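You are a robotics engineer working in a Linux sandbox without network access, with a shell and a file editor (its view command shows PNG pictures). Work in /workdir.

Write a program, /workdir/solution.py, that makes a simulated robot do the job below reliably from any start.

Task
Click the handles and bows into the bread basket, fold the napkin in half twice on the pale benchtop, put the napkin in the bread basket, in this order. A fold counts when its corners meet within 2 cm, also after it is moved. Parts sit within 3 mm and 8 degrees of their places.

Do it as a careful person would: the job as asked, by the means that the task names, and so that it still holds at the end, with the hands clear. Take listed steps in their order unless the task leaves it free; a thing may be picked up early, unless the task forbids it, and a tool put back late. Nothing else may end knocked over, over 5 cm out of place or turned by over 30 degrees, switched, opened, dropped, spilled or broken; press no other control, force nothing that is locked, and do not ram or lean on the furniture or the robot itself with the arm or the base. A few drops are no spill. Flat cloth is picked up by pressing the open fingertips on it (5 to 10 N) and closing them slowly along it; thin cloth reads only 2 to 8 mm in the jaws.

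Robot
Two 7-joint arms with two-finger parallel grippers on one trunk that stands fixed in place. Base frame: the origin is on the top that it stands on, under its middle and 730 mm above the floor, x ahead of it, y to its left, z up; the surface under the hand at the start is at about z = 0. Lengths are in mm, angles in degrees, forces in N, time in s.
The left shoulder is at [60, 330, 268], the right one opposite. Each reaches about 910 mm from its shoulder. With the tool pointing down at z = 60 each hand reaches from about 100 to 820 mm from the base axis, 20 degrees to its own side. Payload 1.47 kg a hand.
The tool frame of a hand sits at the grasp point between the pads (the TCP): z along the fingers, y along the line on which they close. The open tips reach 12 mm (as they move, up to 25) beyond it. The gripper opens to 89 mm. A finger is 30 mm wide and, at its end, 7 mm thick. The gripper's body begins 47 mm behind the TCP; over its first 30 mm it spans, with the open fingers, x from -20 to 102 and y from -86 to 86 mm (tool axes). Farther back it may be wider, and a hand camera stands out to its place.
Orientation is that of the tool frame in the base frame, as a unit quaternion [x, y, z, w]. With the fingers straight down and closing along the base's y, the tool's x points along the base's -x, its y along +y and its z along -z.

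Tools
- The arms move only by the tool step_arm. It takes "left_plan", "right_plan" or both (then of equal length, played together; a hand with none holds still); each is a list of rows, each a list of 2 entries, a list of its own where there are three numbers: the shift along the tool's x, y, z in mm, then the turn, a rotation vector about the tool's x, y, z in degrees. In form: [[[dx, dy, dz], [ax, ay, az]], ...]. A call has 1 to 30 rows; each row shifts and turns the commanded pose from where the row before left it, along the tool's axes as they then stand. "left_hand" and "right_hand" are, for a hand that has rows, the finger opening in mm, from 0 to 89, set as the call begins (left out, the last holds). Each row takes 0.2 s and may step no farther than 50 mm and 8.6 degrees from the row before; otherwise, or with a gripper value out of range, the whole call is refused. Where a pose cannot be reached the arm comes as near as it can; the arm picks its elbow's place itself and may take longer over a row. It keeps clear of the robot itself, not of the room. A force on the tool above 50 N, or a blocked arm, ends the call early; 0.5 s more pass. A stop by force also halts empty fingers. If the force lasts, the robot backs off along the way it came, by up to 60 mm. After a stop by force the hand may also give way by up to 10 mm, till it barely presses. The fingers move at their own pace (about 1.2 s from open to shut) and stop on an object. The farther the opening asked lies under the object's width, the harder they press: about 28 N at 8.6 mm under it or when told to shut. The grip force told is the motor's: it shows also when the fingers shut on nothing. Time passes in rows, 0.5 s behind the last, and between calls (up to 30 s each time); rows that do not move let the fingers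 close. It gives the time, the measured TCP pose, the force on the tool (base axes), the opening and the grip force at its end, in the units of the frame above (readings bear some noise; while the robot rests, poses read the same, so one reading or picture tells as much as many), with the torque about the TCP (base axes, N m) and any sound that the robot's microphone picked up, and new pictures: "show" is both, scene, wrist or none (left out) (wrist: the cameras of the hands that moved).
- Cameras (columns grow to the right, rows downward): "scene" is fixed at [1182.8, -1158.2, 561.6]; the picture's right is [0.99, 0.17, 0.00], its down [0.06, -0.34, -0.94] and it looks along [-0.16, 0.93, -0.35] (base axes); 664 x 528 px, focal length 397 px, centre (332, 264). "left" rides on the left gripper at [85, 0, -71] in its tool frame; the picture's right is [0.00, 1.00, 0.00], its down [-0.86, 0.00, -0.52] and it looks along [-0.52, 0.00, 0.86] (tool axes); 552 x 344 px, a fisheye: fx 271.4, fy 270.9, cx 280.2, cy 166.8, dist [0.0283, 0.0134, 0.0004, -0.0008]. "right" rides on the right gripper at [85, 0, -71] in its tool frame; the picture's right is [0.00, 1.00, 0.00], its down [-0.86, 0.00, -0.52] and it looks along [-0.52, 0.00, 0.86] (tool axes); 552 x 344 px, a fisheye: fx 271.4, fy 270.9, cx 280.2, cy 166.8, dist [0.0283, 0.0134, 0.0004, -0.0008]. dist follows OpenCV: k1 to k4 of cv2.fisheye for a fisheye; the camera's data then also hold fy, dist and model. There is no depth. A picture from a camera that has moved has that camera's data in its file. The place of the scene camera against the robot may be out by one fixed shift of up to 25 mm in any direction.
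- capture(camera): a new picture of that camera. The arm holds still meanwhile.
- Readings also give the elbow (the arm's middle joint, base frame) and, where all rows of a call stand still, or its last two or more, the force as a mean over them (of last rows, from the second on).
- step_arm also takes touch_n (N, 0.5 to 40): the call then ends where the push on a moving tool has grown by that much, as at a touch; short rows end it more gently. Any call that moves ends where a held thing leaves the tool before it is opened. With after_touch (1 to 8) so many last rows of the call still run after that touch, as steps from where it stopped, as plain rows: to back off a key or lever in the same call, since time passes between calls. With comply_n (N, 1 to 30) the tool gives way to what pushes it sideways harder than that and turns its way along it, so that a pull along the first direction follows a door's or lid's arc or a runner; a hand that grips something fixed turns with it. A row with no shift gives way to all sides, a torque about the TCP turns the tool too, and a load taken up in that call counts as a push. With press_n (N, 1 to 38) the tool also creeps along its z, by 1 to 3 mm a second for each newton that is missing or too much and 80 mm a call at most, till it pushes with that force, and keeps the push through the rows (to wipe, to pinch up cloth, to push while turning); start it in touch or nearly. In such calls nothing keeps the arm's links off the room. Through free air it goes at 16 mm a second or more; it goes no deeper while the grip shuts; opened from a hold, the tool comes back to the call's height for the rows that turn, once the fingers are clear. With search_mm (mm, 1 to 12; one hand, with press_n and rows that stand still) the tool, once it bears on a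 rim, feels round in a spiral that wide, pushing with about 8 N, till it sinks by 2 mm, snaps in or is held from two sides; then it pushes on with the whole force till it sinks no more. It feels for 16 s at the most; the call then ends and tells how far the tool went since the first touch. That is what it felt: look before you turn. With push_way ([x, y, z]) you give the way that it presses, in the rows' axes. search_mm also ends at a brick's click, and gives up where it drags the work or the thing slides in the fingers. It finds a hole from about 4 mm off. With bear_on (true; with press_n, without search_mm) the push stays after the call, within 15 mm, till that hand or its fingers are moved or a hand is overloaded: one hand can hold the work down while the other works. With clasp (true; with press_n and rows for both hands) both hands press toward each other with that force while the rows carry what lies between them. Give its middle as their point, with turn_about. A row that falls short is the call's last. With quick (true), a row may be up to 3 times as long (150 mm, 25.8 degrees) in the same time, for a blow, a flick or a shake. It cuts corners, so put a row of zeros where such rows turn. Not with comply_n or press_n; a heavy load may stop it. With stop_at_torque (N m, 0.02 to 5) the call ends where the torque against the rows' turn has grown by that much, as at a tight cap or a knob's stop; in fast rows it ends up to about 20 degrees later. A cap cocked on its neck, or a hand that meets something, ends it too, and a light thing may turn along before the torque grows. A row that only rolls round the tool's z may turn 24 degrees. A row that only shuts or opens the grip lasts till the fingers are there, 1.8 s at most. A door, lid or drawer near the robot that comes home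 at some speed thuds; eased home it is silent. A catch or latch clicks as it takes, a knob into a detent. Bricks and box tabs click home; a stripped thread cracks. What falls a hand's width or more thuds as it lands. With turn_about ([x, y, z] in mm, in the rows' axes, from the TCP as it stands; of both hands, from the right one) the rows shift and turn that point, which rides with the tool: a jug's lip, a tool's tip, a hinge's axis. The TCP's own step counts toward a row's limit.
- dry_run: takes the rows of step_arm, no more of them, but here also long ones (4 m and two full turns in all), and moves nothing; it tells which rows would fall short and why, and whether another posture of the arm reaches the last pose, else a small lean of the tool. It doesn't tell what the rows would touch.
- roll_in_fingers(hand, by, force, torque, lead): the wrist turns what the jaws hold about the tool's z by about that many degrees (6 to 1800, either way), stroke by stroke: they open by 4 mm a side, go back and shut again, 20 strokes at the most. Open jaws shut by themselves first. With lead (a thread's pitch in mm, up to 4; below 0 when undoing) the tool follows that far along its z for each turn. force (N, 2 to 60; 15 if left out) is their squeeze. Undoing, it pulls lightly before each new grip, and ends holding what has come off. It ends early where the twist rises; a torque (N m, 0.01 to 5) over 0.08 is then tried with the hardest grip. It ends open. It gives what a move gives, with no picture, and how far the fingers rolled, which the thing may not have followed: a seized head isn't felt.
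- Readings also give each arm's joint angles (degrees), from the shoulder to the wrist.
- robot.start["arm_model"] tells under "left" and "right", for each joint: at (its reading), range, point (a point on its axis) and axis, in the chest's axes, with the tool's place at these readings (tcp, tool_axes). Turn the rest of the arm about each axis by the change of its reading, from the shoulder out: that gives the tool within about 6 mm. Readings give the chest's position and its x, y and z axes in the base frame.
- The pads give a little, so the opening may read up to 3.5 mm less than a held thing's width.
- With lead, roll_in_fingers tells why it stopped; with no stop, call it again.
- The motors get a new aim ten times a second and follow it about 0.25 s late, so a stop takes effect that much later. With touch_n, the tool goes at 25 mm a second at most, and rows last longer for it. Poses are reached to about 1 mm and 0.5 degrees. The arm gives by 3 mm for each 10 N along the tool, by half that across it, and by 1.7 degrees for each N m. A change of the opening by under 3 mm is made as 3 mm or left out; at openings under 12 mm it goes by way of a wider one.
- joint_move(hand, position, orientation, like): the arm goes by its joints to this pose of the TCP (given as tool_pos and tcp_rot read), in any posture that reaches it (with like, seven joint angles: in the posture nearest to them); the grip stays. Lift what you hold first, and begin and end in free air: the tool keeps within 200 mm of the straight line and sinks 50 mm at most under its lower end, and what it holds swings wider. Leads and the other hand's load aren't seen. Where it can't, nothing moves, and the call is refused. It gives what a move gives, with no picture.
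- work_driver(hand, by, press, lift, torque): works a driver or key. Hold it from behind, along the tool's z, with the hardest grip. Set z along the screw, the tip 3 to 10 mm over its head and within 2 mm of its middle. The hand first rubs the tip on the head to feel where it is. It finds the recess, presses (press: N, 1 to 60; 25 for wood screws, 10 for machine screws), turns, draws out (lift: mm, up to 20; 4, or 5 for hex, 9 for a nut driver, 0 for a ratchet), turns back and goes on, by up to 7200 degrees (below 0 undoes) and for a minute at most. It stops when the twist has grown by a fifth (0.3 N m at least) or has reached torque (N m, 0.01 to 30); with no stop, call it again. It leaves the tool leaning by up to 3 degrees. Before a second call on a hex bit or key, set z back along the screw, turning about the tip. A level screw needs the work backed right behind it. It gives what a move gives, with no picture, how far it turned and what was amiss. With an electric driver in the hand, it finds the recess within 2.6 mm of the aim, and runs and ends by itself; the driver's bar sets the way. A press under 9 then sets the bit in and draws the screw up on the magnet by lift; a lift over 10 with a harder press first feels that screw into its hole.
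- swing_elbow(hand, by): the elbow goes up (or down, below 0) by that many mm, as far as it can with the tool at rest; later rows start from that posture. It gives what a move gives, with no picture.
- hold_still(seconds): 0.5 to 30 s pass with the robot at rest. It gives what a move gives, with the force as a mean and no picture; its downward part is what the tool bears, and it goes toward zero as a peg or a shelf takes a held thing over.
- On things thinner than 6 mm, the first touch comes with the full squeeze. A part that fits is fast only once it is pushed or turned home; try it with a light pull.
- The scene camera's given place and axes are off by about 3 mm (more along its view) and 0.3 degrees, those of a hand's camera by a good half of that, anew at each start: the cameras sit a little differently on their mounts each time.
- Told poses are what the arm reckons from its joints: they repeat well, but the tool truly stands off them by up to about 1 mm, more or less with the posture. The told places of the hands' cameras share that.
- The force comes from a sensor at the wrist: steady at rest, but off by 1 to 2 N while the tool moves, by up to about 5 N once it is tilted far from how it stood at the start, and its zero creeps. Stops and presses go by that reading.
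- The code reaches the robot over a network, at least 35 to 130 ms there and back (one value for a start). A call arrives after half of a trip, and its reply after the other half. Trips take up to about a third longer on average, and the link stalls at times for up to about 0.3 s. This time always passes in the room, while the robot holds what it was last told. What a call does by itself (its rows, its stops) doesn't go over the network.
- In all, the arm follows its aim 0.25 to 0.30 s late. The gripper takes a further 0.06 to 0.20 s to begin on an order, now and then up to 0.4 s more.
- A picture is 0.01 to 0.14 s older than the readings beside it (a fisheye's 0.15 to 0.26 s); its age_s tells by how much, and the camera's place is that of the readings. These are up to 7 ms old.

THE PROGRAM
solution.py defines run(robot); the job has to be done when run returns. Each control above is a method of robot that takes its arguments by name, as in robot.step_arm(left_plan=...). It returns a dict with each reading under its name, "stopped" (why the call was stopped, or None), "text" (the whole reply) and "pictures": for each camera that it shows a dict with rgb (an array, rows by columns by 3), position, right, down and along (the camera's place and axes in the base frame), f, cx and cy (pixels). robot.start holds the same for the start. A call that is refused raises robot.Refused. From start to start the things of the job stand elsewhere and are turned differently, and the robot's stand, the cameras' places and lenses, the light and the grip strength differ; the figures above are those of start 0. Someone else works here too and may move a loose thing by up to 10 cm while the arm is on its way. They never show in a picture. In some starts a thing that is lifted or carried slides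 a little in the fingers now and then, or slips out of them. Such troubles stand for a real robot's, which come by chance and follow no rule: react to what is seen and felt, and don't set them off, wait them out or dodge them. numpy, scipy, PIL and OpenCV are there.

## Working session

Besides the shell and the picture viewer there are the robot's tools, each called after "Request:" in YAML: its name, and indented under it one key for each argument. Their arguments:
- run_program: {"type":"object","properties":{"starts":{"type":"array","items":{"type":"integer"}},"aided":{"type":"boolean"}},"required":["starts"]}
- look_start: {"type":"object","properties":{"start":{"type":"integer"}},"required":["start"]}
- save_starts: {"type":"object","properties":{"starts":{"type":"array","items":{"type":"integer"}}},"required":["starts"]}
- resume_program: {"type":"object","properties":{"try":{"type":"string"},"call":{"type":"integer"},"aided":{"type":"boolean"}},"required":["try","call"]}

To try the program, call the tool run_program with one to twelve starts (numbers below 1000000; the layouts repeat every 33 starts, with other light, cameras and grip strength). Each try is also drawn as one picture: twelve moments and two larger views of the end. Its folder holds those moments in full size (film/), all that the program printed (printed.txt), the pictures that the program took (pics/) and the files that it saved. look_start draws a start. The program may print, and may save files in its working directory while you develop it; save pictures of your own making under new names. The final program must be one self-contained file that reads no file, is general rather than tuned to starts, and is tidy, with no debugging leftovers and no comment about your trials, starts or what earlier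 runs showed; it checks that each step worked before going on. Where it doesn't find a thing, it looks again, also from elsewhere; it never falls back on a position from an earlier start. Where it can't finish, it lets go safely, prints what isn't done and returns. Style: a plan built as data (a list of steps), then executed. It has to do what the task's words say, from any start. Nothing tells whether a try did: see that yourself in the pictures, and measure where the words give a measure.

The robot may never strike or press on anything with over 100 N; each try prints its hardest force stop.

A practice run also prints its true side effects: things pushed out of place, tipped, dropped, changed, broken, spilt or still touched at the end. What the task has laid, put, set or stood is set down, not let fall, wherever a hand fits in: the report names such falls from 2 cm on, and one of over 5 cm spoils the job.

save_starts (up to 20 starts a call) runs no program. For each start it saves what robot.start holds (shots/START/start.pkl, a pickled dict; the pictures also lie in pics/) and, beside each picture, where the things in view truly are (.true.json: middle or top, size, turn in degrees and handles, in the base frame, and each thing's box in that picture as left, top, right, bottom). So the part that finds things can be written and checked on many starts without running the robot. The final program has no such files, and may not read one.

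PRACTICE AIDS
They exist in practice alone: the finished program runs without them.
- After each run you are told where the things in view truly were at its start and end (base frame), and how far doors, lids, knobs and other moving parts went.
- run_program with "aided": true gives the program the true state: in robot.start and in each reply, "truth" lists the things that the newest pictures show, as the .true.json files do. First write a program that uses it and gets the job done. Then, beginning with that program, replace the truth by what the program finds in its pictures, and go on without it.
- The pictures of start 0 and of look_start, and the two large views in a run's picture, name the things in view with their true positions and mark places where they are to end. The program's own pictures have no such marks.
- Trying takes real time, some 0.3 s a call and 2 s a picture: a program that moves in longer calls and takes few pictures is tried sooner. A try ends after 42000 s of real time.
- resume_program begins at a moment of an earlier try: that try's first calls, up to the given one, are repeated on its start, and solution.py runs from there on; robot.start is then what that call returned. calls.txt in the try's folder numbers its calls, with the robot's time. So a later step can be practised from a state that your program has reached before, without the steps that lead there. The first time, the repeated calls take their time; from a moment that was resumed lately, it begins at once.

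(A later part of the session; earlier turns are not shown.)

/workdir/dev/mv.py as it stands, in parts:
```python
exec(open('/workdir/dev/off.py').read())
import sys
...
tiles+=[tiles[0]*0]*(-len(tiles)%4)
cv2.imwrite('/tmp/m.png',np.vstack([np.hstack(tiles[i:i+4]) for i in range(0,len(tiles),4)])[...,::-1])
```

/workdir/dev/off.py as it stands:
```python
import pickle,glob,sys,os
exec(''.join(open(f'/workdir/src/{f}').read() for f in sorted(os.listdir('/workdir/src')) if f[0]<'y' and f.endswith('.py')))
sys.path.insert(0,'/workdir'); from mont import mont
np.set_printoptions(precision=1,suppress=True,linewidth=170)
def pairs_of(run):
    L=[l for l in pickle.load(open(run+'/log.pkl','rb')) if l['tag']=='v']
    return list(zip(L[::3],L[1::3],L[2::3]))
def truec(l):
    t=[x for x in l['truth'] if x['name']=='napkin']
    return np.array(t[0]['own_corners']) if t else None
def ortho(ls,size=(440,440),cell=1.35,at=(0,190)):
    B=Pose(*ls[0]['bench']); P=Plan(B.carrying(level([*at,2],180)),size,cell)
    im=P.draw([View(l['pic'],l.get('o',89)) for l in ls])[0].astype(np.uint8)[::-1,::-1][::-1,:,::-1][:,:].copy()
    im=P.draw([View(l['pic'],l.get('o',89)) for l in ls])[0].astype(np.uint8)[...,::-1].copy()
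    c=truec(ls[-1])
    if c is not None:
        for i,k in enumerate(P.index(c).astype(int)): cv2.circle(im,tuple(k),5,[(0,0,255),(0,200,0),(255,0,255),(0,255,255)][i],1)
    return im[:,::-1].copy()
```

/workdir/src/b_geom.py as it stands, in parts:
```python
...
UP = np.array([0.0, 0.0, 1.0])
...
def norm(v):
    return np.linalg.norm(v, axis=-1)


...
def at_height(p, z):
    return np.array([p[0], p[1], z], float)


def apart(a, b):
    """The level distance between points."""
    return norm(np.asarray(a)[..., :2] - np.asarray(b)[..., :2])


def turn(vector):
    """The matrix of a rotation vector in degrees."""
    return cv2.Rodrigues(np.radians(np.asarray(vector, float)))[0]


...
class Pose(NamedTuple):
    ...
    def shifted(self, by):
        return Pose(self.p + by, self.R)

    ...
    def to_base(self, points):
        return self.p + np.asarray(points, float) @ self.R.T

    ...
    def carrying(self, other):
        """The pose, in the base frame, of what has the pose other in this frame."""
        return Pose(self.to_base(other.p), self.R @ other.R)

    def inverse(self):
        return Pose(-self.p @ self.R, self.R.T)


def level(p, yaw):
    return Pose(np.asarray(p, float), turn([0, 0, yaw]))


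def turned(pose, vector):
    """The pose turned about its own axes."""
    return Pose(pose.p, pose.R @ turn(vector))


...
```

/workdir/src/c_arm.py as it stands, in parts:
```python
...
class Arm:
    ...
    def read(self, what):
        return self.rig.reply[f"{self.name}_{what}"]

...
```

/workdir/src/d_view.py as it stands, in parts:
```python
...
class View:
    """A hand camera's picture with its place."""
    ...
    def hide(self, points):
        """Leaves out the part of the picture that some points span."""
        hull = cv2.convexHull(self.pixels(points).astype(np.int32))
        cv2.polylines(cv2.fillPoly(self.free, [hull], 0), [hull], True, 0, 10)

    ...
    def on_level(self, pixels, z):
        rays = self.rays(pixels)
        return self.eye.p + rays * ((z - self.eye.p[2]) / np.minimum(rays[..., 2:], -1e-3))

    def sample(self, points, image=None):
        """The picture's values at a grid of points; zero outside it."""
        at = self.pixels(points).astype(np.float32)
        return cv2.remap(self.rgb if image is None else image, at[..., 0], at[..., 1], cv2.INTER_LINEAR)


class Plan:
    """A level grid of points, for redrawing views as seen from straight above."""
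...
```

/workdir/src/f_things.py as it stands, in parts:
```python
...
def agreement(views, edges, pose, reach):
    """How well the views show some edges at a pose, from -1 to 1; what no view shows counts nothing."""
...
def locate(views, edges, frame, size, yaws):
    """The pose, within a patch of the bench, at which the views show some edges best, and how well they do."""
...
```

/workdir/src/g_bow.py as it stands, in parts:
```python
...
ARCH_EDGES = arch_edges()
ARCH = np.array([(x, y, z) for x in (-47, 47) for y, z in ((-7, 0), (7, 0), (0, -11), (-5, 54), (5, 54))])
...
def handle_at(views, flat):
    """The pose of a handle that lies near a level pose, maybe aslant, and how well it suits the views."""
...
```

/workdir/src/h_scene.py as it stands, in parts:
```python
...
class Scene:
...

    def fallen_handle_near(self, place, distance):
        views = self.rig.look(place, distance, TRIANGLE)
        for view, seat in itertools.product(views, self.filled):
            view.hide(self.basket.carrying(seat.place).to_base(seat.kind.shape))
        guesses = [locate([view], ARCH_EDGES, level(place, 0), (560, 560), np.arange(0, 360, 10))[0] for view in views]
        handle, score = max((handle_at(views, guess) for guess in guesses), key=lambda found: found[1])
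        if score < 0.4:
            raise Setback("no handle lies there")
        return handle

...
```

Request:
run_program:
  starts: [99,103,142,149,100,113,117,136,152,129]
  aided: true

```text
start 99: the program ran to its end; ended at 1896 s after 1290 calls; force stops 0; side effects: none; picture: runs/104_start99/film.png
truly, at the start (base frame, mm): rope handle middle [727.0, -399.0, 44.0], turned 127.0 degrees; rope handle middle [697.0, -359.0, 44.0], turned 127.0 degrees; twine bow middle [600.0, -175.0, 10.0], turned -1.0 degrees; twine bow middle [540.0, -291.0, 14.0], turned -55.0 degrees; twine bow middle [633.0, -356.0, 19.0], turned -54.0 degrees; napkin middle [361.0, -149.0, 13.0], its own corners [[512.0, -134.0, 2.0], [431.0, -145.0, 1.0], [192.0, -148.0, 1.0], [344.0, -217.0, 1.0]], 29% lying open; pale benchtop top [276.0, -247.0, 0.0], turned 135.0 degrees; bread basket top [187.0, 103.0, 5.0], turned 135.0 degrees; bread basket middle [187.0, 103.0, 23.0], turned 135.0 degrees; wound flower pot middle [283.0, -657.0, 38.0], turned 135.0 degrees; handle board middle [661.0, -311.0, 11.0], turned 127.0 degrees
truly, at the end (base frame, mm): rope handle middle [354.0, -8.0, 7.0], turned 34.0 degrees; rope handle middle [101.0, 186.0, 68.0], turned 136.0 degrees; twine bow middle [600.0, -175.0, 10.0], turned -1.0 degrees; twine bow middle [540.0, -291.0, 14.0], turned -55.0 degrees; twine bow middle [633.0, -356.0, 19.0], turned -54.0 degrees; napkin middle [361.0, -149.0, 13.0], its own corners [[512.0, -134.0, 2.0], [431.0, -145.0, 1.0], [192.0, -148.0, 1.0], [344.0, -217.0, 1.0]], 29% lying open; pale benchtop top [276.0, -247.0, 0.0], turned 135.0 degrees; bread basket top [185.0, 103.0, 5.0], turned 136.0 degrees; bread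 basket middle [185.0, 103.0, 23.0], turned 136.0 degrees; dyed twine ball middle [-283.0, -7.0, 31.0], turned -5.0 degrees; winder base middle [-184.0, -191.0, 37.0], turned 135.0 degrees

start 103: the program ran to its end; ended at 1498 s after 958 calls; force stops 0; side effects: bb handle1 is still touched; picture: runs/104_start103/film.png
truly, at the start (base frame, mm): rope handle middle [411.0, -567.0, 44.0], turned 91.0 degrees; rope handle middle [409.0, -517.0, 44.0], turned 91.0 degrees; twine bow middle [339.0, -362.0, 17.0], turned -45.0 degrees; twine bow middle [473.0, -417.0, 19.0], turned -103.0 degrees; twine bow middle [445.0, -322.0, 19.0], turned -47.0 degrees; napkin middle [241.0, -151.0, 15.0], its own corners [[370.0, -219.0, 1.0], [311.0, -204.0, 1.0], [131.0, -47.0, 1.0], [212.0, -187.0, 7.0]], 24% lying open; pale benchtop top [170.0, -120.0, 0.0], turned 90.0 degrees; bread basket top [355.0, 190.0, 5.0], turned 90.0 degrees; bread basket middle [355.0, 190.0, 23.0], turned 90.0 degrees
truly, at the end (base frame, mm): rope handle middle [354.0, 274.0, 62.0], turned 43.0 degrees; rope handle middle [247.0, 875.0, 271.0], turned -93.0 degrees; twine bow middle [339.0, -362.0, 17.0], turned -45.0 degrees; twine bow middle [473.0, -417.0, 19.0], turned -103.0 degrees; twine bow middle [445.0, -322.0, 19.0], turned -47.0 degrees; napkin middle [241.0, -151.0, 15.0], its own corners [[370.0, -219.0, 1.0], [311.0, -204.0, 1.0], [131.0, -47.0, 1.0], [212.0, -187.0, 7.0]], 24% lying open; pale benchtop top [170.0, -120.0, 0.0], turned 90.0 degrees; bread basket top [361.0, 187.0, 5.0], turned 88.0 degrees; bread basket middle [361.0, 187.0, 23.0], turned 88.0 degrees; winder base middle [-115.0, 245.0, 37.0], turned 90.0 degrees

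start 142: the program ran to its end; ended at 1158 s after 714 calls; force stops 0; side effects: none; picture: runs/104_start142/film.png
truly, at the start (base frame, mm): rope handle middle [712.0, -369.0, 44.0], turned 126.0 degrees; rope handle middle [682.0, -328.0, 44.0], turned 126.0 degrees; twine bow middle [528.0, -258.0, 14.0], turned -60.0 degrees; twine bow middle [568.0, -307.0, 14.0], turned -87.0 degrees; twine bow middle [677.0, -271.0, 24.0], turned 39.0 degrees; napkin middle [362.0, -197.0, 12.0], its own corners [[487.0, -123.0, 1.0], [428.0, -176.0, 1.0], [213.0, -252.0, 1.0], [396.0, -248.0, 1.0]], 27% lying open; pale benchtop top [276.0, -247.0, 0.0], turned 135.0 degrees; bread basket top [187.0, 103.0, 5.0], turned 135.0 degrees; bread basket middle [187.0, 103.0, 23.0], turned 135.0 degrees; handle board middle [647.0, -279.0, 11.0], turned 126.0 degrees
truly, at the end (base frame, mm): rope handle middle [98.0, 178.0, 31.0], turned 53.0 degrees; rope handle middle [93.0, 195.0, 62.0], turned -64.0 degrees; twine bow middle [528.0, -258.0, 14.0], turned -60.0 degrees; twine bow middle [568.0, -307.0, 14.0], turned -87.0 degrees; twine bow middle [677.0, -271.0, 24.0], turned 39.0 degrees; napkin middle [363.0, -198.0, 11.0], its own corners [[495.0, -128.0, 1.0], [426.0, -178.0, 1.0], [213.0, -252.0, 1.0], [396.0, -250.0, 1.0]], 27% lying open; pale benchtop top [276.0, -247.0, 0.0], turned 135.0 degrees; bread basket top [187.0, 102.0, 5.0], turned 135.0 degrees; bread basket middle [187.0, 102.0, 23.0], turned 135.0 degrees; dyed twine ball middle [-283.0, -7.0, 31.0], turned -5.0 degrees; winder base middle [-184.0, -191.0, 37.0], turned 135.0 degrees

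start 149: the program ran to its end; ended at 2212 s after 1409 calls; force stops 0; side effects: none; picture: runs/104_start149/film.png
truly, at the start (base frame, mm): rope handle middle [399.0, -200.0, 44.0], turned 99.0 degrees; rope handle middle [392.0, -151.0, 44.0], turned 99.0 degrees; twine bow middle [305.0, 10.0, 19.0], turned 176.0 degrees; twine bow middle [409.0, -37.0, 25.0], turned 99.0 degrees; twine bow middle [418.0, 35.0, 19.0], turned 180.0 degrees; napkin middle [253.0, 190.0, 14.0], its own corners [[396.0, 155.0, 1.0], [322.0, 159.0, 1.0], [102.0, 259.0, 1.0], [259.0, 126.0, 1.0]], 31% lying open; pale benchtop top [120.0, 230.0, 0.0], turned 90.0 degrees; bread basket top [305.0, 540.0, 5.0], turned 90.0 degrees; handle board middle [382.0, -92.0, 11.0], turned 99.0 degrees; bread basket middle [305.0, 540.0, 23.0], turned 90.0 degrees
truly, at the end (base frame, mm): rope handle middle [303.0, 655.0, 68.0], turned 90.0 degrees; rope handle middle [145.0, -148.0, 7.0], turned 154.0 degrees; twine bow middle [305.0, 10.0, 19.0], turned 176.0 degrees; twine bow middle [409.0, -37.0, 25.0], turned 99.0 degrees; twine bow middle [418.0, 35.0, 19.0], turned 180.0 degrees; napkin middle [252.0, 189.0, 13.0], its own corners [[395.0, 156.0, 1.0], [322.0, 157.0, 1.0], [101.0, 259.0, 1.0], [260.0, 124.0, 1.0]], 30% lying open; pale benchtop top [120.0, 230.0, 0.0], turned 90.0 degrees; bread basket top [303.0, 537.0, 5.0], turned 90.0 degrees; bread basket middle [303.0, 537.0, 23.0], turned 90.0 degrees; dyed twine ball middle [-105.0, 795.0, 31.0], turned -50.0 degrees; winder base middle [-165.0, 595.0, 37.0], turned 90.0 degrees

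start 100: the program ran to its end; ended at 1294 s after 845 calls; force stops 0; side effects: none; picture: runs/104_start100/film.png
truly, at the start (base frame, mm): rope handle middle [719.0, -404.0, 44.0], turned 119.0 degrees; rope handle middle [695.0, -361.0, 44.0], turned 119.0 degrees; twine bow middle [545.0, -286.0, 14.0], turned 119.0 degrees; twine bow middle [703.0, -241.0, 11.0], turned 103.0 degrees; twine bow middle [639.0, -184.0, 19.0], turned -156.0 degrees; napkin middle [316.0, -242.0, 14.0], its own corners [[454.0, -189.0, 1.0], [399.0, -233.0, 1.0], [161.0, -260.0, 2.0], [320.0, -299.0, 1.0]], 25% lying open; pale benchtop top [276.0, -247.0, 0.0], turned 135.0 degrees; bread basket top [187.0, 103.0, 5.0], turned 135.0 degrees; wound flower pot middle [283.0, -657.0, 38.0], turned 135.0 degrees; lantern foot middle [389.0, -764.0, 83.0], turned 135.0 degrees; handle board middle [665.0, -308.0, 11.0], turned 119.0 degrees; bread basket middle [187.0, 103.0, 23.0], turned 135.0 degrees
truly, at the end (base frame, mm): rope handle middle [105.0, 184.0, 68.0], turned 138.0 degrees; rope handle middle [272.0, 29.0, 75.0], turned -58.0 degrees; twine bow middle [545.0, -286.0, 14.0], turned 119.0 degrees; twine bow middle [703.0, -241.0, 11.0], turned 103.0 degrees; twine bow middle [639.0, -184.0, 19.0], turned -156.0 degrees; napkin middle [316.0, -242.0, 14.0], its own corners [[454.0, -189.0, 1.0], [399.0, -233.0, 1.0], [161.0, -260.0, 2.0], [320.0, -299.0, 1.0]], 25% lying open; pale benchtop top [276.0, -247.0, 0.0], turned 135.0 degrees; bread basket top [192.0, 104.0, 5.0], turned 137.0 degrees; bread basket middle [192.0, 104.0, 23.0], turned 137.0 degrees; dyed twine ball middle [-283.0, -7.0, 31.0], turned -5.0 degrees

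start 113: the program ran to its end; ended at 1247 s after 795 calls; force stops 0; side effects: none; picture: runs/104_start113/film.png
truly, at the start (base frame, mm): rope handle middle [344.0, -665.0, 44.0], turned 103.0 degrees; rope handle middle [333.0, -616.0, 44.0], turned 103.0 degrees; twine bow middle [238.0, -565.0, 14.0], turned -91.0 degrees; twine bow middle [249.0, -427.0, 10.0], turned -38.0 degrees; twine bow middle [326.0, -432.0, 19.0], turned 169.0 degrees; napkin middle [72.0, -180.0, 13.0], its own corners [[213.0, -233.0, 9.0], [148.0, -230.0, 1.0], [-28.0, -67.0, 1.0], [51.0, -247.0, 1.0]], 30% lying open; pale benchtop top [70.0, -220.0, 0.0], turned 90.0 degrees; bread basket top [255.0, 90.0, 5.0], turned 90.0 degrees; lantern foot middle [-215.0, -665.0, 83.0], turned 90.0 degrees; bread basket middle [255.0, 90.0, 23.0], turned 90.0 degrees; handle board middle [319.0, -558.0, 11.0], turned 103.0 degrees; dyed twine ball middle [-275.0, -785.0, 34.0], turned -50.0 degrees; wound flower pot middle [-215.0, -515.0, 38.0], turned 90.0 degrees
truly, at the end (base frame, mm): rope handle middle [255.0, 204.0, 68.0], turned 90.0 degrees; rope handle middle [338.0, -642.0, 29.0], turned -78.0 degrees; twine bow middle [238.0, -565.0, 14.0], turned -91.0 degrees; twine bow middle [249.0, -427.0, 10.0], turned -38.0 degrees; twine bow middle [326.0, -432.0, 19.0], turned 169.0 degrees; napkin middle [72.0, -180.0, 13.0], its own corners [[213.0, -233.0, 9.0], [148.0, -230.0, 1.0], [-28.0, -67.0, 1.0], [51.0, -247.0, 1.0]], 30% lying open; pale benchtop top [70.0, -220.0, 0.0], turned 90.0 degrees; bread basket top [255.0, 87.0, 5.0], turned 90.0 degrees; bread basket middle [255.0, 87.0, 23.0], turned 90.0 degrees; winder base middle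 [-215.0, 145.0, 37.0], turned 90.0 degrees; dyed twine ball middle [-155.0, 345.0, 31.0], turned -50.0 degrees

start 117: the program ran to its end; ended at 1236 s after 796 calls; force stops 0; side effects: none; picture: runs/104_start117/film.png
truly, at the start (base frame, mm): rope handle middle [329.0, -607.0, 44.0], turned 88.0 degrees; rope handle middle [331.0, -557.0, 44.0], turned 88.0 degrees; twine bow middle [379.0, -370.0, 19.0], turned 17.0 degrees; twine bow middle [310.0, -363.0, 19.0], turned 42.0 degrees; napkin middle [131.0, -168.0, 16.0], its own corners [[253.0, -235.0, 1.0], [198.0, -221.0, 1.0], [-18.0, -93.0, 1.0], [117.0, -207.0, 9.0]], 26% lying open; pale benchtop top [120.0, -170.0, 0.0], turned 90.0 degrees; bread basket top [305.0, 140.0, 5.0], turned 90.0 degrees; lantern foot middle [-165.0, -615.0, 83.0], turned 90.0 degrees; bread basket middle [305.0, 140.0, 23.0], turned 90.0 degrees; dyed twine ball middle [-225.0, -735.0, 34.0], turned -50.0 degrees; wound flower pot middle [-165.0, -465.0, 38.0], turned 90.0 degrees; handle board middle [333.0, -497.0, 11.0], turned 88.0 degrees
truly, at the end (base frame, mm): rope handle middle [304.0, 254.0, 68.0], turned 90.0 degrees; rope handle middle [331.0, -557.0, 44.0], turned 89.0 degrees; twine bow middle [326.0, -526.0, 19.0], turned 7.0 degrees; twine bow middle [379.0, -370.0, 19.0], turned 17.0 degrees; twine bow middle [310.0, -363.0, 19.0], turned 42.0 degrees; napkin middle [131.0, -168.0, 16.0], its own corners [[253.0, -235.0, 1.0], [198.0, -221.0, 1.0], [-18.0, -93.0, 1.0], [117.0, -207.0, 9.0]], 26% lying open; pale benchtop top [120.0, -170.0, 0.0], turned 90.0 degrees; bread basket top [305.0, 137.0, 5.0], turned 90.0 degrees; bread basket middle [305.0, 137.0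, 23.0], turned 90.0 degrees

start 136: the program ran to its end; ended at 1365 s after 834 calls; force stops 0; side effects: none; picture: runs/104_start136/film.png
truly, at the start (base frame, mm): rope handle middle [410.0, -567.0, 44.0], turned 91.0 degrees; rope handle middle [409.0, -517.0, 44.0], turned 91.0 degrees; twine bow middle [339.0, -362.0, 17.0], turned -45.0 degrees; twine bow middle [473.0, -417.0, 19.0], turned -103.0 degrees; twine bow middle [445.0, -322.0, 19.0], turned -47.0 degrees; napkin middle [241.0, -151.0, 15.0], its own corners [[370.0, -219.0, 1.0], [311.0, -204.0, 1.0], [131.0, -47.0, 1.0], [212.0, -187.0, 7.0]], 24% lying open; pale benchtop top [170.0, -120.0, 0.0], turned 90.0 degrees; bread basket top [355.0, 190.0, 5.0], turned 90.0 degrees; handle board middle [408.0, -457.0, 11.0], turned 91.0 degrees; bread basket middle [355.0, 190.0, 23.0], turned 90.0 degrees
truly, at the end (base frame, mm): rope handle middle [354.0, 305.0, 68.0], turned 90.0 degrees; rope handle middle [356.0, 88.0, 63.0], turned -113.0 degrees; twine bow middle [339.0, -362.0, 17.0], turned -45.0 degrees; twine bow middle [473.0, -417.0, 19.0], turned -103.0 degrees; twine bow middle [445.0, -322.0, 19.0], turned -47.0 degrees; napkin middle [241.0, -151.0, 15.0], its own corners [[370.0, -216.0, 2.0], [311.0, -203.0, 1.0], [131.0, -47.0, 1.0], [212.0, -187.0, 6.0]], 25% lying open; pale benchtop top [170.0, -120.0, 0.0], turned 90.0 degrees; bread basket top [355.0, 188.0, 5.0], turned 90.0 degrees; bread basket middle [355.0, 188.0, 23.0], turned 90.0 degrees; stave board middle [205.0, 190.0, -174.0], turned 90.0 degrees; winder base middle [-115.0, 245.0, 37.0], turned 90.0 degrees

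start 152: the program ran to its end; ended at 2375 s after 1515 calls; force stops 0; side effects: none; picture: runs/104_start152/film.png
truly, at the start (base frame, mm): rope handle middle [370.0, -499.0, 44.0], turned 86.0 degrees; rope handle middle [374.0, -449.0, 44.0], turned 86.0 degrees; twine bow middle [415.0, -258.0, 16.0], turned -160.0 degrees; twine bow middle [417.0, -341.0, 25.0], turned 86.0 degrees; twine bow middle [346.0, -246.0, 10.0], turned -64.0 degrees; napkin middle [241.0, -78.0, 14.0], its own corners [[370.0, -173.0, 1.0], [303.0, -131.0, 1.0], [110.0, 34.0, 1.0], [184.0, -138.0, 1.0]], 29% lying open; pale benchtop top [120.0, -70.0, 0.0], turned 90.0 degrees; bread basket top [305.0, 240.0, 5.0], turned 90.0 degrees; handle board middle [378.0, -389.0, 11.0], turned 86.0 degrees; bread basket middle [305.0, 240.0, 23.0], turned 90.0 degrees
truly, at the end (base frame, mm): rope handle middle [303.0, 356.0, 68.0], turned 90.0 degrees; rope handle middle [384.0, 17.0, 7.0], turned -147.0 degrees; twine bow middle [405.0, -240.0, 14.0], turned -157.0 degrees; twine bow middle [417.0, -339.0, 25.0], turned 86.0 degrees; twine bow middle [346.0, -245.0, 10.0], turned -65.0 degrees; napkin middle [241.0, -78.0, 14.0], its own corners [[370.0, -173.0, 1.0], [303.0, -131.0, 1.0], [110.0, 34.0, 1.0], [184.0, -138.0, 1.0]], 29% lying open; pale benchtop top [120.0, -70.0, 0.0], turned 90.0 degrees; bread basket top [304.0, 238.0, 5.0], turned 90.0 degrees; bread basket middle [304.0, 238.0, 23.0], turned 90.0 degrees; stave board middle [155.0, 240.0, -174.0], turned 90.0 degrees

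start 129: the program ran to its end; ended at 1398 s after 895 calls; force stops 0; side effects: none; picture: runs/104_start129/film.png
truly, at the start (base frame, mm): rope handle middle [318.0, -665.0, 44.0], turned 88.0 degrees; rope handle middle [319.0, -615.0, 44.0], turned 88.0 degrees; twine bow middle [256.0, -505.0, 19.0], turned 71.0 degrees; twine bow middle [415.0, -560.0, 14.0], turned 88.0 degrees; twine bow middle [363.0, -435.0, 19.0], turned -168.0 degrees; napkin middle [89.0, -167.0, 14.0], its own corners [[225.0, -218.0, 1.0], [154.0, -207.0, 1.0], [-45.0, -77.0, 1.0], [87.0, -229.0, 1.0]], 26% lying open; pale benchtop top [70.0, -220.0, 0.0], turned 90.0 degrees; bread basket top [255.0, 90.0, 5.0], turned 90.0 degrees; handle board middle [321.0, -555.0, 11.0], turned 88.0 degrees; bread basket middle [255.0, 90.0, 23.0], turned 90.0 degrees
truly, at the end (base frame, mm): rope handle middle [256.0, 204.0, 68.0], turned 92.0 degrees; rope handle middle [286.0, -8.0, 34.0], turned -86.0 degrees; twine bow middle [256.0, -505.0, 19.0], turned 71.0 degrees; twine bow middle [415.0, -560.0, 14.0], turned 88.0 degrees; twine bow middle [363.0, -435.0, 19.0], turned -168.0 degrees; napkin middle [89.0, -167.0, 14.0], its own corners [[225.0, -218.0, 1.0], [154.0, -207.0, 1.0], [-45.0, -77.0, 1.0], [87.0, -229.0, 1.0]], 26% lying open; pale benchtop top [70.0, -220.0, 0.0], turned 90.0 degrees; bread basket top [260.0, 87.0, 5.0], turned 92.0 degrees; bread basket middle [260.0, 87.0, 23.0], turned 92.0 degrees; winder base middle [-215.0, 145.0, 37.0], turned 90.0 degrees; dyed twine ball middle [-155.0, 345.0, 31.0], turned -50.0 degrees
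```

```bash
cd /workdir; for s in 99 100 142; do echo == $s; head -32 runs/104_start$s/log.txt | cut -c1-210; done
```

```text
== 99
  93 take top r l30 hold [0,13] o 8.7  firm
    approach l30 short 11.2 t0
   dabs 122 4 [-0.6,0.2,11.1] [1.5,-0.9,11.1] [1.6,1.6,11.1] [-3.1,0.2,4.1] o 10.9 basket [-0.2,-0.3]y-0.1
   pressed 25 126 True dz -0.2
done: click in the left handle
  151 take top r l-0 hold [0,13] o 8.7  firm
DROP 0.3
setback (click in the right handle): the handle has slipped
   fallen 310 t93(93) d[-0.1,1.3,0.1] y-1 at[494,-223,7]
   fallen 230 t93(93) d[0.4,2.1,1.9] y-0 at[494,-223,7]
  208 take foot r l3 hold [0,2] o 12.3 t93(93) d[0.4,2.1,1.9] y-0 at[494,-223,7] 
    approach l3 short -3.0 t93
   laid [120,200]
   fallen 310 t93(93) d[-1.0,-0.9,0.7] y-0 at[354,-9,7]
   fallen 230 t93(93) d[-0.7,-0.1,0.2] y-0 at[354,-9,7]
    approach l3 short 2.2 
  256 take foot r l3 hold [0,2] o 12.3 t93(93) d[-0.7,-0.1,0.2] y-0 at[354,-9,7] 
    approach l3 short -1.5 t93
   laid [120,200]
   fallen 310 t93(93) d[-1.2,-0.4,0.8] y1 at[354,-8,7]
   fallen 230 t93(93) d[-1.6,0.2,0.3] y1 at[354,-8,7]
  303 take foot r l3 hold [1,1] o 12.3 t93(93) d[-1.6,0.2,0.3] y1 at[354,-8,7] 
    approach l3 short -1.9 t93
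   laid [120,200]
   fallen 310 t93(93) d[-1.1,-0.2,-0.0] y0 at[354,-9,7]
   fallen 230 t93(93) d[-0.9,0.2,0.6] y0 at[354,-9,7]
  350 take foot r l3 hold [0,1] o 12.3 t93(93) d[-0.9,0.2,0.6] y0 at[354,-9,7] 
    approach l3 short -1.6 t93
   laid [120,200]
setback (click in the right handle): no grip is found for the right handle
   fallen 310 t93(93) d[-0.9,-0.9,0.3] y-1 at[354,-9,7]
   fallen 230 t93(93) d[-1.0,-0.2,0.4] y-0 at[354,-9,7]
== 100
  97 take top r l30 hold [0,13] o 9.1  firm
DROP 1.0
setback (click in the left handle): the handle has slipped
  129 take top r l30 hold [0,13] o 9.1  firm
    approach l30 short 10.7 t0
   dabs 154 1 [-0.5,0.8,2.9] o 10.9 basket [0.1,-1.4]y-0.2
   pressed 25 158 True dz -0.6
done: click in the left handle
   fallen 310 t93(93) d[1.6,0.7,0.7] y-0 at[149,107,12]
   fallen 230 t93(93) d[1.0,-0.2,1.5] y1 at[149,107,12]
  201 take foot r l-3 hold [0,2] o 12.0 t93(93) d[1.0,-0.2,1.5] y1 at[149,107,12] 
    approach l-3 short -3.0 t93
   laid [0,120]
   fallen 310 t93(93) d[0.7,0.6,0.7] y0 at[467,-73,7]
   fallen 230 t93(93) d[0.6,0.6,0.3] y-0 at[467,-73,7]
  259 take foot l l-53 hold [-10,3] o 11.5 t93(93) d[0.6,0.6,0.3] y-0 at[467,-73,7] firm
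    approach l40 short 11.9 t0
   dabs 281 1 [-0.3,-0.6,4.8] o 14.1 basket [0.7,-0.5]y-0.6
    approach l0 short -6.8 
setback (click in the right handle): the right handle has not clicked
   fallen 310 t93(93) d[0.2,0.9,1.0] y1 at[257,111,12]
   fallen 230 t93(93) d[0.6,0.9,0.9] y1 at[257,111,12]
  342 take foot r l-3 hold [0,1] o 12.0 t93(93) d[0.6,0.9,0.9] y1 at[257,111,12] 
    approach l-3 short -2.3 t93
   laid [0,120]
   fallen 310 t93(93) d[0.5,0.8,0.4] y0 at[467,-74,7]
   fallen 230 t93(93) d[0.7,0.8,-0.2] y1 at[467,-74,7]
  405 take foot l l-53 hold [-10,2] o 11.5 t93(93) d[0.7,0.8,-0.2] y1 at[467,-74,7] firm
    approach l40 short 11.2 t0
   dabs 427 1 [-0.0,-0.0,3.6] o 14.1 basket [1.0,-0.5]y0.2
    approach l0 short -5.9 
setback (click in the right handle): the right handle has not clicked
== 142
  99 take top r l40 hold [0,13] o 9.0  firm
DROP 0.6
setback (click in the left handle): the handle has slipped
  132 take top r l40 hold [0,13] o 9.0  firm
   !! joint_move 137.3 stopped (right hand): the held thing left the tool; the commanded pose is now the measured one
   sw the right arm was held up: stopped (right hand): the held thing left the tool; the commanded pose is now the measured one [60.0, -6.0, 2.0, 123.0, 19.0, 61.0, -90.0]
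setback (click in the left handle): the handle has slipped
   fallen 310 t93(93) d[-1.0,-1.4,4.2] y-2 at[168,43,12]
   fallen 230 t93(93) d[-0.6,-1.7,-0.0] y-1 at[168,43,12]
    approach l-53 short 14.1 
setback (click in the left handle): the fingers met something on their way to the handle
   fallen 310 t93(93) d[-1.5,-1.7,0.0] y-2 at[168,43,12]
   fallen 230 t93(93) d[-1.5,-1.6,-1.0] y-2 at[168,43,12]
  228 take foot l l-52 hold [-11,2] o 11.5 t93(93) d[-1.5,-1.6,-1.0] y-2 at[168,43,12] firm
   sw the left arm finds no way to [-166.   22.  240.] [39.0, -1.0, 4.0, 123.0, 22.0, 106.0, -156.0]
    approach l-52 short 3.3 t93
   laid [120,200]
   fallen 310 t93(93) d[0.2,0.5,-0.4] y-2 at[360,-22,7]
   fallen 230 t93(93) d[0.3,1.9,-0.4] y-1 at[360,-22,7]
  287 take foot r l-53 hold [-10,3] o 11.5 t93(93) d[0.3,1.9,-0.4] y-1 at[360,-22,7] firm
   !! joint_move 296.7 stopped (right hand): the held thing left the tool; the commanded pose is now the measured one
   sw the right arm was held up: stopped (right hand): the held thing left the tool; the commanded pose is now the measured one [65.0, 13.0, 5.0, 99.0, 19.0, 78.0, 60.0]
setback (click in the left handle): the handle has slipped
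   fallen 310 t93(93) d[-0.5,2.4,-0.7] y-1 at[385,-84,7]
   fallen 230 t93(93) d[0.8,2.1,0.1] y2 at[385,-84,7]
  400 take foot l l3 hold [0,5] o 12.2 t93(93) d[0.8,2.1,0.1] y2 at[385,-84,7] 
    approach l3 short 0.7 t93
   laid [120,200]
   fallen 310 t93(93) d[0.5,1.6,-0.9] y-1 at[340,-46,7]
   fallen 230 t93(93) d[0.7,2.1,0.8] y-0 at[340,-46,7]
  453 take foot l l3 hold [0,3] o 12.2 t93(93) d[0.7,2.1,0.8] y-0 at[340,-46,7] 
    approach l3 short 1.6 t93
```

```bash
cd /workdir && for s in 103 149 113 117 136 152 129; do echo == $s; grep -v "fallen 310\|^    approach l-\?[0-9]* short -\?[0-3]\.[0-9] t93" runs/104_start$s/log.txt | head -19 | cut -c1-150; done
```

```text
== 103
  95 take top r l-0 hold [0,13] o 8.6  firm
setback (click in the left handle): the handle has slipped
  124 take top r l0 hold [0,12] o 8.6  firm
DROP 1.0
setback (click in the left handle): the handle has slipped
   fallen 230 t93(93) d[1.3,-0.6,1.5] y-2 at[321,209,12]
  170 take foot r l3 hold [1,2] o 11.9 t93(93) d[1.3,-0.6,1.5] y-2 at[321,209,12] 
   laid [0,120]
   fallen 230 t93(93) d[0.4,0.6,1.7] y0 at[462,-105,7]
  232 take foot l l-3 hold [0,3] o 11.9 t93(93) d[0.4,0.6,1.7] y0 at[462,-105,7] 
   laid [80,200]
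   fallen 230 t93(93) d[1.2,-0.1,0.6] y-0 at[393,-36,7]
  288 take foot r l3 hold [0,1] o 11.9 t93(93) d[1.2,-0.1,0.6] y-0 at[393,-36,7] 
   laid [0,120]
   fallen 230 t93(93) d[0.6,0.4,2.3] y0 at[463,-103,7]
  347 take foot l l-3 hold [0,2] o 11.9 t93(93) d[0.6,0.4,2.3] y0 at[463,-103,7] 
   laid [80,200]
setback (click in the left handle): no grip is found for the left handle
   fallen 230 t93(93) d[1.3,0.3,0.4] y-0 at[393,-34,7]
== 149
  88 take top l l-0 hold [0,14] o 8.6  firm
DROP 0.6
setback (click in the left handle): the handle has slipped
  120 take top l l0 hold [1,13] o 8.6  firm
    approach l0 short 11.4 t0
   dabs 176 14 [-0.0,0.0,11.1] [1.9,0.0,11.2] [0.6,-3.1,3.8] [5.6,-2.3,11.2] [0.4,-3.0,4.5] o 10.8 basket [2.5,-0.8]y0.0
   pressed 25 180 True dz 0.1
done: click in the left handle
   fallen 230 t93(90) d[-0.2,-0.9,1.1] y0 at[298,253,7]
  228 take foot r l-3 hold [0,2] o 12.2 t93(90) d[-0.2,-0.9,1.1] y0 at[298,253,7] 
   laid [-360,320]
   fallen 230 t93(93) d[2.3,-0.4,2.0] y-0 at[192,-113,7]
  289 take foot l l-3 hold [0,2] o 12.2 t93(93) d[2.3,-0.4,2.0] y-0 at[192,-113,7] 
   laid [-360,400]
   fallen 230 t93(93) d[1.4,-0.6,1.0] y1 at[147,-135,7]
  343 take foot l l3 hold [0,1] o 12.2 t93(93) d[1.4,-0.6,1.0] y1 at[147,-135,7] 
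   laid [-360,400]
   fallen 230 t93(93) d[1.7,-0.2,1.4] y1 at[148,-135,7]
  396 take foot l l3 hold [0,1] o 12.2 t93(93) d[1.7,-0.2,1.4] y1 at[148,-135,7] 
== 113
  106 take top r l-0 hold [0,14] o 9.0  firm
DROP 0.0
setback (click in the left handle): the handle has slipped
  126 take top r l0 hold [0,12] o 9.0  firm
    approach l0 short 11.1 t0
   dabs 151 1 [0.1,-0.2,5.8] o 10.5 basket [-0.2,0.8]y0.0
   pressed 25 155 True dz -0.5
done: click in the left handle
setback (click in the right handle): the fallen handle is nowhere to be seen
setback (click in the right handle): the fallen handle is nowhere to be seen
setback (click in the right handle): the fallen handle is nowhere to be seen
setback (click in the right handle): the fallen handle is nowhere to be seen
setback (click in the right handle): the fallen handle is nowhere to be seen
setback (click in the right handle): the fallen handle is nowhere to be seen
setback (click in the right handle): the fallen handle is nowhere to be seen
setback (click in the right handle): the fallen handle is nowhere to be seen
setback (click in the right handle): the fallen handle is nowhere to be seen
setback (click in the right handle): the fallen handle is nowhere to be seen
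END 1247 basket [314,219] 0 ['[117,0,68]y0t0', '[-729,-83,29]y12t93', '[-652,17,14]y-1t180', '[-514,6,10]y52t50', '[-519,-71,19]y79t90']
== 117
  104 take top r l-0 hold [0,13] o 8.7  firm
DROP 0.0
setback (click in the left handle): the handle has slipped
  129 take top r l0 hold [0,14] o 8.7  firm
    approach l0 short 10.8 t0
   dabs 151 1 [0.4,-0.9,4.0] o 10.3 basket [0.6,0.0]y0.1
   pressed 25 155 True dz -0.2
done: click in the left handle
setback (click in the right handle): the fallen handle is nowhere to be seen
setback (click in the right handle): the fallen handle is nowhere to be seen
setback (click in the right handle): the fallen handle is nowhere to be seen
setback (click in the right handle): the fallen handle is nowhere to be seen
setback (click in the right handle): the fallen handle is nowhere to be seen
setback (click in the right handle): the fallen handle is nowhere to be seen
setback (click in the right handle): the fallen handle is nowhere to be seen
setback (click in the right handle): the fallen handle is nowhere to be seen
setback (click in the right handle): the fallen handle is nowhere to be seen
setback (click in the right handle): the fallen handle is nowhere to be seen
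END 1236 basket [313,217] 0 ['[117,1,68]y0t0', '[-694,-26,44]y-1t0', '[-663,-21,19]y-83t90', '[-507,-74,19]y-73t90', '[-500,-5,19]y-48t90']
== 136
  94 take top r l0 hold [0,13] o 8.7  firm
DROP 0.3
setback (click in the left handle): the handle has slipped
  124 take top r l0 hold [0,13] o 8.7  firm
    approach l0 short 9.1 t0
   dabs 144 1 [-0.2,-0.4,1.6] o 10.3 basket [-0.5,-0.6]y-0.1
   pressed 25 148 True dz -2.6
done: click in the left handle
   fallen 230 t93(91) d[1.9,0.4,0.8] y-44 at[380,-224,7]
  197 take foot l l-3 hold [0,3] o 12.0 t93(91) d[1.9,0.4,0.8] y-44 at[380,-224,7] 
   laid [80,200]
   fallen 230 t93(93) d[0.5,0.8,-0.3] y1 at[395,-35,7]
  250 take foot l l-53 hold [-10,3] o 11.3 t93(93) d[0.5,0.8,-0.3] y1 at[395,-35,7] firm
    approach l40 short 10.1 t1
   dabs 276 2 [-0.6,-0.6,7.9] [0.1,-0.7,3.1] o 14.0 basket [1.4,0.7]y-0.0
    approach l0 short -5.3 
setback (click in the right handle): the right handle has not clicked
setback (click in the right handle): the fallen handle is nowhere to be seen
setback (click in the right handle): the fallen handle is nowhere to be seen
== 152
  103 take top r l-20 hold [0,12] o 10.0  firm
DROP 0.6
setback (click in the left handle): the handle has slipped
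  136 take top r l20 hold [0,13] o 9.6  firm
    approach l20 short 10.1 t0
   dabs 171 6 [-0.6,0.9,9.4] [-0.8,-0.4,10.0] [-2.1,1.1,10.1] [0.4,1.5,8.3] [-0.1,1.9,2.7] o 11.2 basket [0.2,-1.0]y-0.0
   pressed 25 176 False dz 0.8
    approach l20 short 12.6 t1
   dabs 202 6 [-0.0,-0.3,12.6] [2.0,0.7,11.7] [0.4,1.8,9.1] [0.4,1.2,11.1] [1.7,1.5,5.8] o 11.2 basket [0.2,-1.0]y-0.0
    approach l-14 short 1.2 
   !! step_arm 225.8 stopped in row 10 (right hand): the arm was blocked; the commanded pose is now the measured one
   pressed 38 228 True z 124
done: click in the left handle
   fallen 230 t93(93) d[0.6,0.4,1.0] y-0 at[291,53,7]
  264 take foot r l-3 hold [0,1] o 12.0 t93(93) d[0.6,0.4,1.0] y-0 at[291,53,7] 
   laid [80,160]
   fallen 230 t93(93) d[1.7,-0.2,1.0] y0 at[352,-16,7]
  322 take foot l l3 hold [0,2] o 12.0 t93(93) d[1.7,-0.2,1.0] y0 at[352,-16,7] 
   laid [80,160]
== 129
  108 take top r l0 hold [0,13] o 8.8  firm
DROP 0.6
setback (click in the left handle): the handle has slipped
  139 take top r l-0 hold [-1,13] o 8.8  firm
    approach l-0 short 10.8 t0
   dabs 160 1 [0.2,-0.5,3.2] o 10.7 basket [0.5,0.0]y-0.0
   pressed 25 164 True dz -0.6
done: click in the left handle
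   fallen 230 t93(93) d[1.2,-0.1,0.3] y0 at[280,-212,7]
  218 take foot r l-53 hold [-10,2] o 11.5 t93(93) d[1.2,-0.1,0.3] y0 at[280,-212,7] firm
    approach l40 short 11.3 t0
   dabs 243 2 [0.2,-0.6,11.1] [-1.2,0.9,4.2] o 14.1 basket [-0.2,-0.2]y0.2
    approach l0 short -6.2 
setback (click in the right handle): the right handle has not clicked
   fallen 230 t93(93) d[2.0,-1.4,0.9] y-1 at[304,-103,7]
  309 take foot l l-3 hold [0,1] o 12.4 t93(93) d[2.0,-1.4,0.9] y-1 at[304,-103,7] 
   laid [-40,160]
   fallen 230 t93(93) d[1.4,-0.7,0.8] y0 at[334,-245,7]
  362 take foot l l3 hold [0,1] o 12.0 t93(93) d[1.4,-0.7,0.8] y0 at[334,-245,7] 
```

```bash
cd /workdir && cat > /tmp/a.py <<'E'
exec(open('dev/off.py').read())
ims=[]
for run,p in (('104_start113',(338,-642,29)),('104_start136',(356,88,63)),('104_start129',(286,-8,34)),('104_start100',(272,29,75))):
    L=pickle.load(open(f'runs/{run}/log.pkl','rb')); p=np.array(p,float)
    ok=[l for l in L if l['tag']=='fallen_handle_near' and any(norm(t['centre']-p)<6 for t in l['truth'] if t['name']=='rope handle')]
    vs=[View(l['pic'],l['o'],Pose(*l['mount'])) for l in ok]
    i=min(range(len(vs)),key=lambda i:apart(vs[i].eye.p,p)); v=vs[i]
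    P=Plan(level(p,0),(140,140),0.5); o=v.sample(P.points).astype(np.uint8); t=v.sample(P.points,v.tones)
    def n(a): return np.repeat(((a-np.median(a))*300+128).clip(0,255).astype(np.uint8)[...,None],3,2)
    ims.append(np.vstack([o,n(t[...,0]),n(t[...,1])]))
    print(run,[t for t in ok[i]['truth'] if t['name']=='rope handle' and norm(t['centre']-p)<6])
cv2.imwrite('/tmp/m.png',np.hstack(ims)[...,::-1])
E
python3 /tmp/a.py
```

```text
104_start113 [{'name': 'rope handle', 'centre': [338.0, -642.0, 29.0], 'size': [14.0, 94.0, 65.0], 'yaw': -78.0, 'tilt': 93, 'foot_top_z': [20.0, 37.0]}]
104_start136 [{'name': 'rope handle', 'centre': [356.0, 88.0, 63.0], 'size': [14.0, 94.0, 65.0], 'yaw': -113.0, 'tilt': 8, 'foot_top_z': [25.0, 102.0]}]
104_start129 [{'name': 'rope handle', 'centre': [286.0, -8.0, 34.0], 'size': [14.0, 94.0, 65.0], 'yaw': -86.0, 'tilt': 141, 'foot_top_z': [-9.0, 77.0]}]
104_start100 [{'name': 'rope handle', 'centre': [272.0, 29.0, 75.0], 'size': [14.0, 94.0, 65.0], 'yaw': -58.0, 'tilt': 32, 'foot_top_z': [39.0, 111.0]}]
```

View /tmp/m.png

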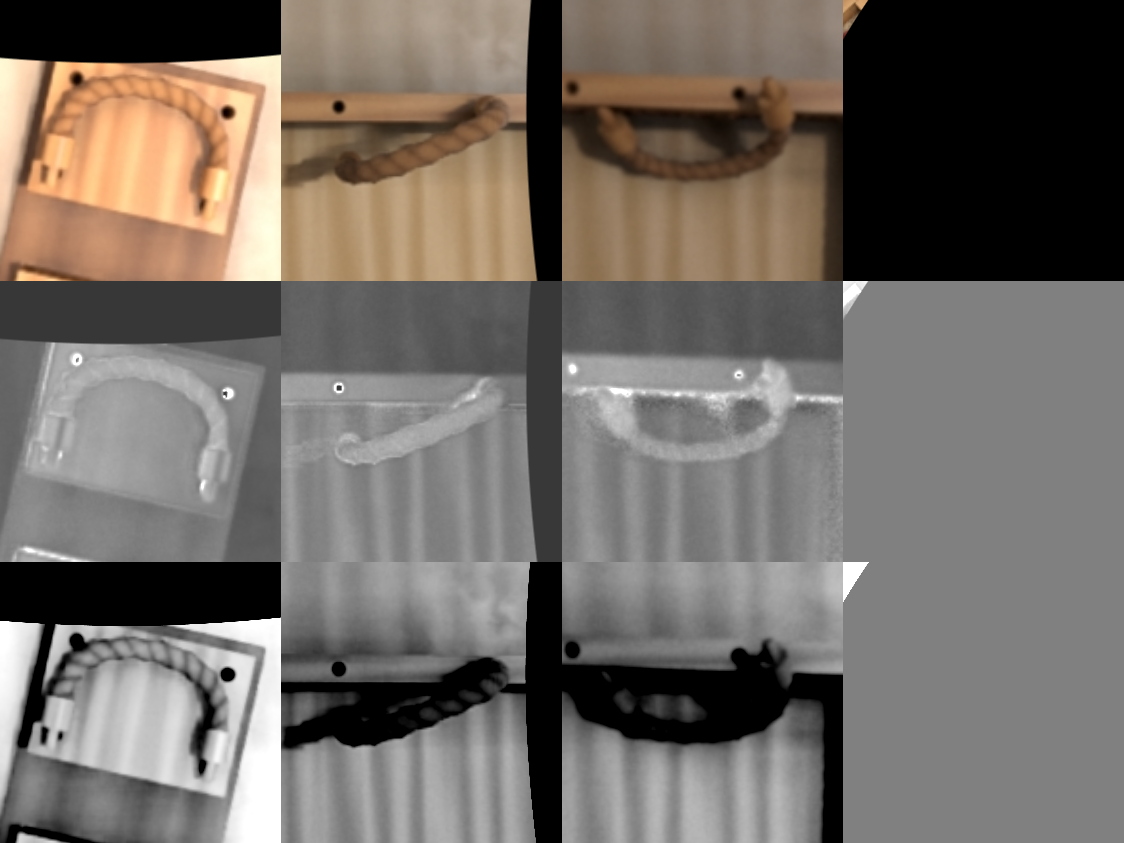

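```bash
cd /workdir && cat > /tmp/a.py <<'E'
exec(open('dev/off.py').read())
for run in sorted(glob.glob('runs/104_*')):
    L=[l for l in pickle.load(open(run+'/log.pkl','rb')) if l['tag']=='fallen_handle_near']; o=[]; seen=set()
    for k in range(0,len(L)-2,3):
        ls=L[k:k+3]; vs=[View(l['pic'],l['o'],Pose(*l['mount'])) for l in ls]
        place=at_height(np.mean([v.eye.p for v in vs],0),0); place=at_height(vs[2].on_level(np.array([280,100]),0),0)
        ts=[t for t in ls[0]['truth'] if t['name']=='rope handle']
        key=tuple((place/30).round())+tuple(round(t['centre'][0]/20) for t in ts)
        if key in seen or len(seen)>9: continue
        seen.add(key)
        for t in ts:
            if t['tilt']<3 and t['centre'][2]>60:
                for v in vs: v.hide(level(np.array(t['centre'])-21.5*UP,t['yaw']+90).to_base(ARCH))
        gs=[locate([v],ARCH_EDGES,level(place,0),(560,560),np.arange(0,360,10))[0] for v in vs]
        h,s=max((handle_at(vs,g) for g in gs),key=lambda f:f[1])
        t=min(ts,key=lambda t:norm(t['centre']-h.to_base([0,0,21.5]))); e=norm(t['centre']-h.to_base([0,0,21.5]))
        o.append('%.2f%s'%(s,'T%d/%d'%(t['tilt'],t['centre'][2]) if e<8 else 'f'))
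    print(run,' '.join(o))
E
python3 /tmp/a.py
```

```text
runs/104_start100 0.53T93/12 0.53T93/12 0.77T93/7 0.51T93/12 0.50T93/12 0.20f 0.21f 0.32f 0.18f 0.25f
runs/104_start103 0.55T93/12 0.53T93/12 0.75T93/7 0.78T93/7 0.21f 0.65T93/7 0.67T93/7 0.74T93/7 0.76T93/7 0.73T93/7
runs/104_start113 0.29T93/29 0.32f 0.24f 0.20f 0.31f 0.19f 0.33f 0.21f 0.28f 0.18f
runs/104_start117 0.25f 0.22f 0.23f 0.20f 0.28f 0.26f 0.33f 0.18f 0.29f 0.19f
runs/104_start129 0.75T93/7 0.74T93/7 0.75T93/7 0.67T93/7 0.76T93/7 0.73T93/7 0.19f 0.22f 0.30f 0.17f
runs/104_start136 0.73T91/7 0.76T93/7 0.22f 0.22f 0.31f 0.22f 0.29f 0.33f 0.28f 0.20f
runs/104_start142 0.52T93/12 0.49T93/12 0.76T93/7 0.74T93/7 0.26f 0.30T93/7 0.29f 0.19f 0.64T93/7 0.64T93/7
runs/104_start149 0.64T90/7 0.73T93/7 0.76T93/7 0.76T93/7 0.71T93/7 0.72T93/7 0.70T93/7 0.74T93/7 0.73T93/7 0.73T93/7
runs/104_start152 0.70T93/7 0.70T93/7 0.70T93/7 0.70T93/7 0.76T93/7 0.71T93/7
runs/104_start99 0.74T93/7 0.73T93/7 0.72T93/7
```

```bash
cd /workdir && python3 - <<'E'
s=open('/tmp/a.py').read()
s=s.replace("        o.append(","""        F=h.carrying(Pose(np.array([0,-22,7]),turn([-90,0,0])).inverse()); raw=max((handle_raw(vs,g) for g in gs),key=lambda f:f[1])[0]
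        parts=[agreement(vs,e,raw,2) for e in np.array_split(ARCH_EDGES[:60],5)]
        o.append('%.2f|'%min(parts)+""").replace("for run in","""def handle_raw(views,flat):
    def fit(x):
        for step in (4, 2):
            best = optimize.minimize(lambda x: -agreement(views, ARCH_EDGES, turned(flat, x[3:]).shifted(x[:3]), step), x,method="Nelder-Mead", options=dict(initial_simplex=x + 2 * step * np.eye(7, 6), maxfev=400)); x = best.x
        return turned(flat, x[3:]).shifted(x[:3]), -best.fun
    return max((fit(np.array([0, 0, z, 0, 0, 0])) for z in (0, 12, 24)), key=lambda found: found[1])
for run in""").replace("sorted(glob.glob('runs/104_*'))","['runs/104_start%d'%n for n in (100,113,117,136,142)]")
exec(s)
E
```

```text
runs/104_start100 0.48|0.53T93/12 0.48|0.53T93/12 0.69|0.77T93/7 0.28|0.51T93/12 0.27|0.50T93/12 0.07|0.20f 0.16|0.21f 0.21|0.32f 0.13|0.18f 0.11|0.25f
runs/104_start113 0.15|0.29T93/29 0.22|0.32f 0.03|0.24f 0.01|0.20f 0.03|0.31f 0.06|0.19f 0.22|0.33f 0.07|0.21f 0.22|0.28f 0.10|0.18f
runs/104_start117 0.09|0.25f 0.12|0.22f -0.06|0.23f -0.04|0.20f 0.07|0.28f 0.15|0.26f 0.23|0.33f 0.01|0.18f -0.05|0.29f 0.08|0.19f
runs/104_start136 0.61|0.73T91/7 0.72|0.76T93/7 0.14|0.22f 0.16|0.22f 0.02|0.31f 0.09|0.22f 0.20|0.29f 0.31|0.33f 0.26|0.28f -0.01|0.20f
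runs/104_start142 0.48|0.52T93/12 0.31|0.49T93/12 0.69|0.76T93/7 0.66|0.74T93/7 0.05|0.26f 0.00|0.30T93/7 0.10|0.29f 0.17|0.19f 0.30|0.64T93/7 0.53|0.64T93/7
```

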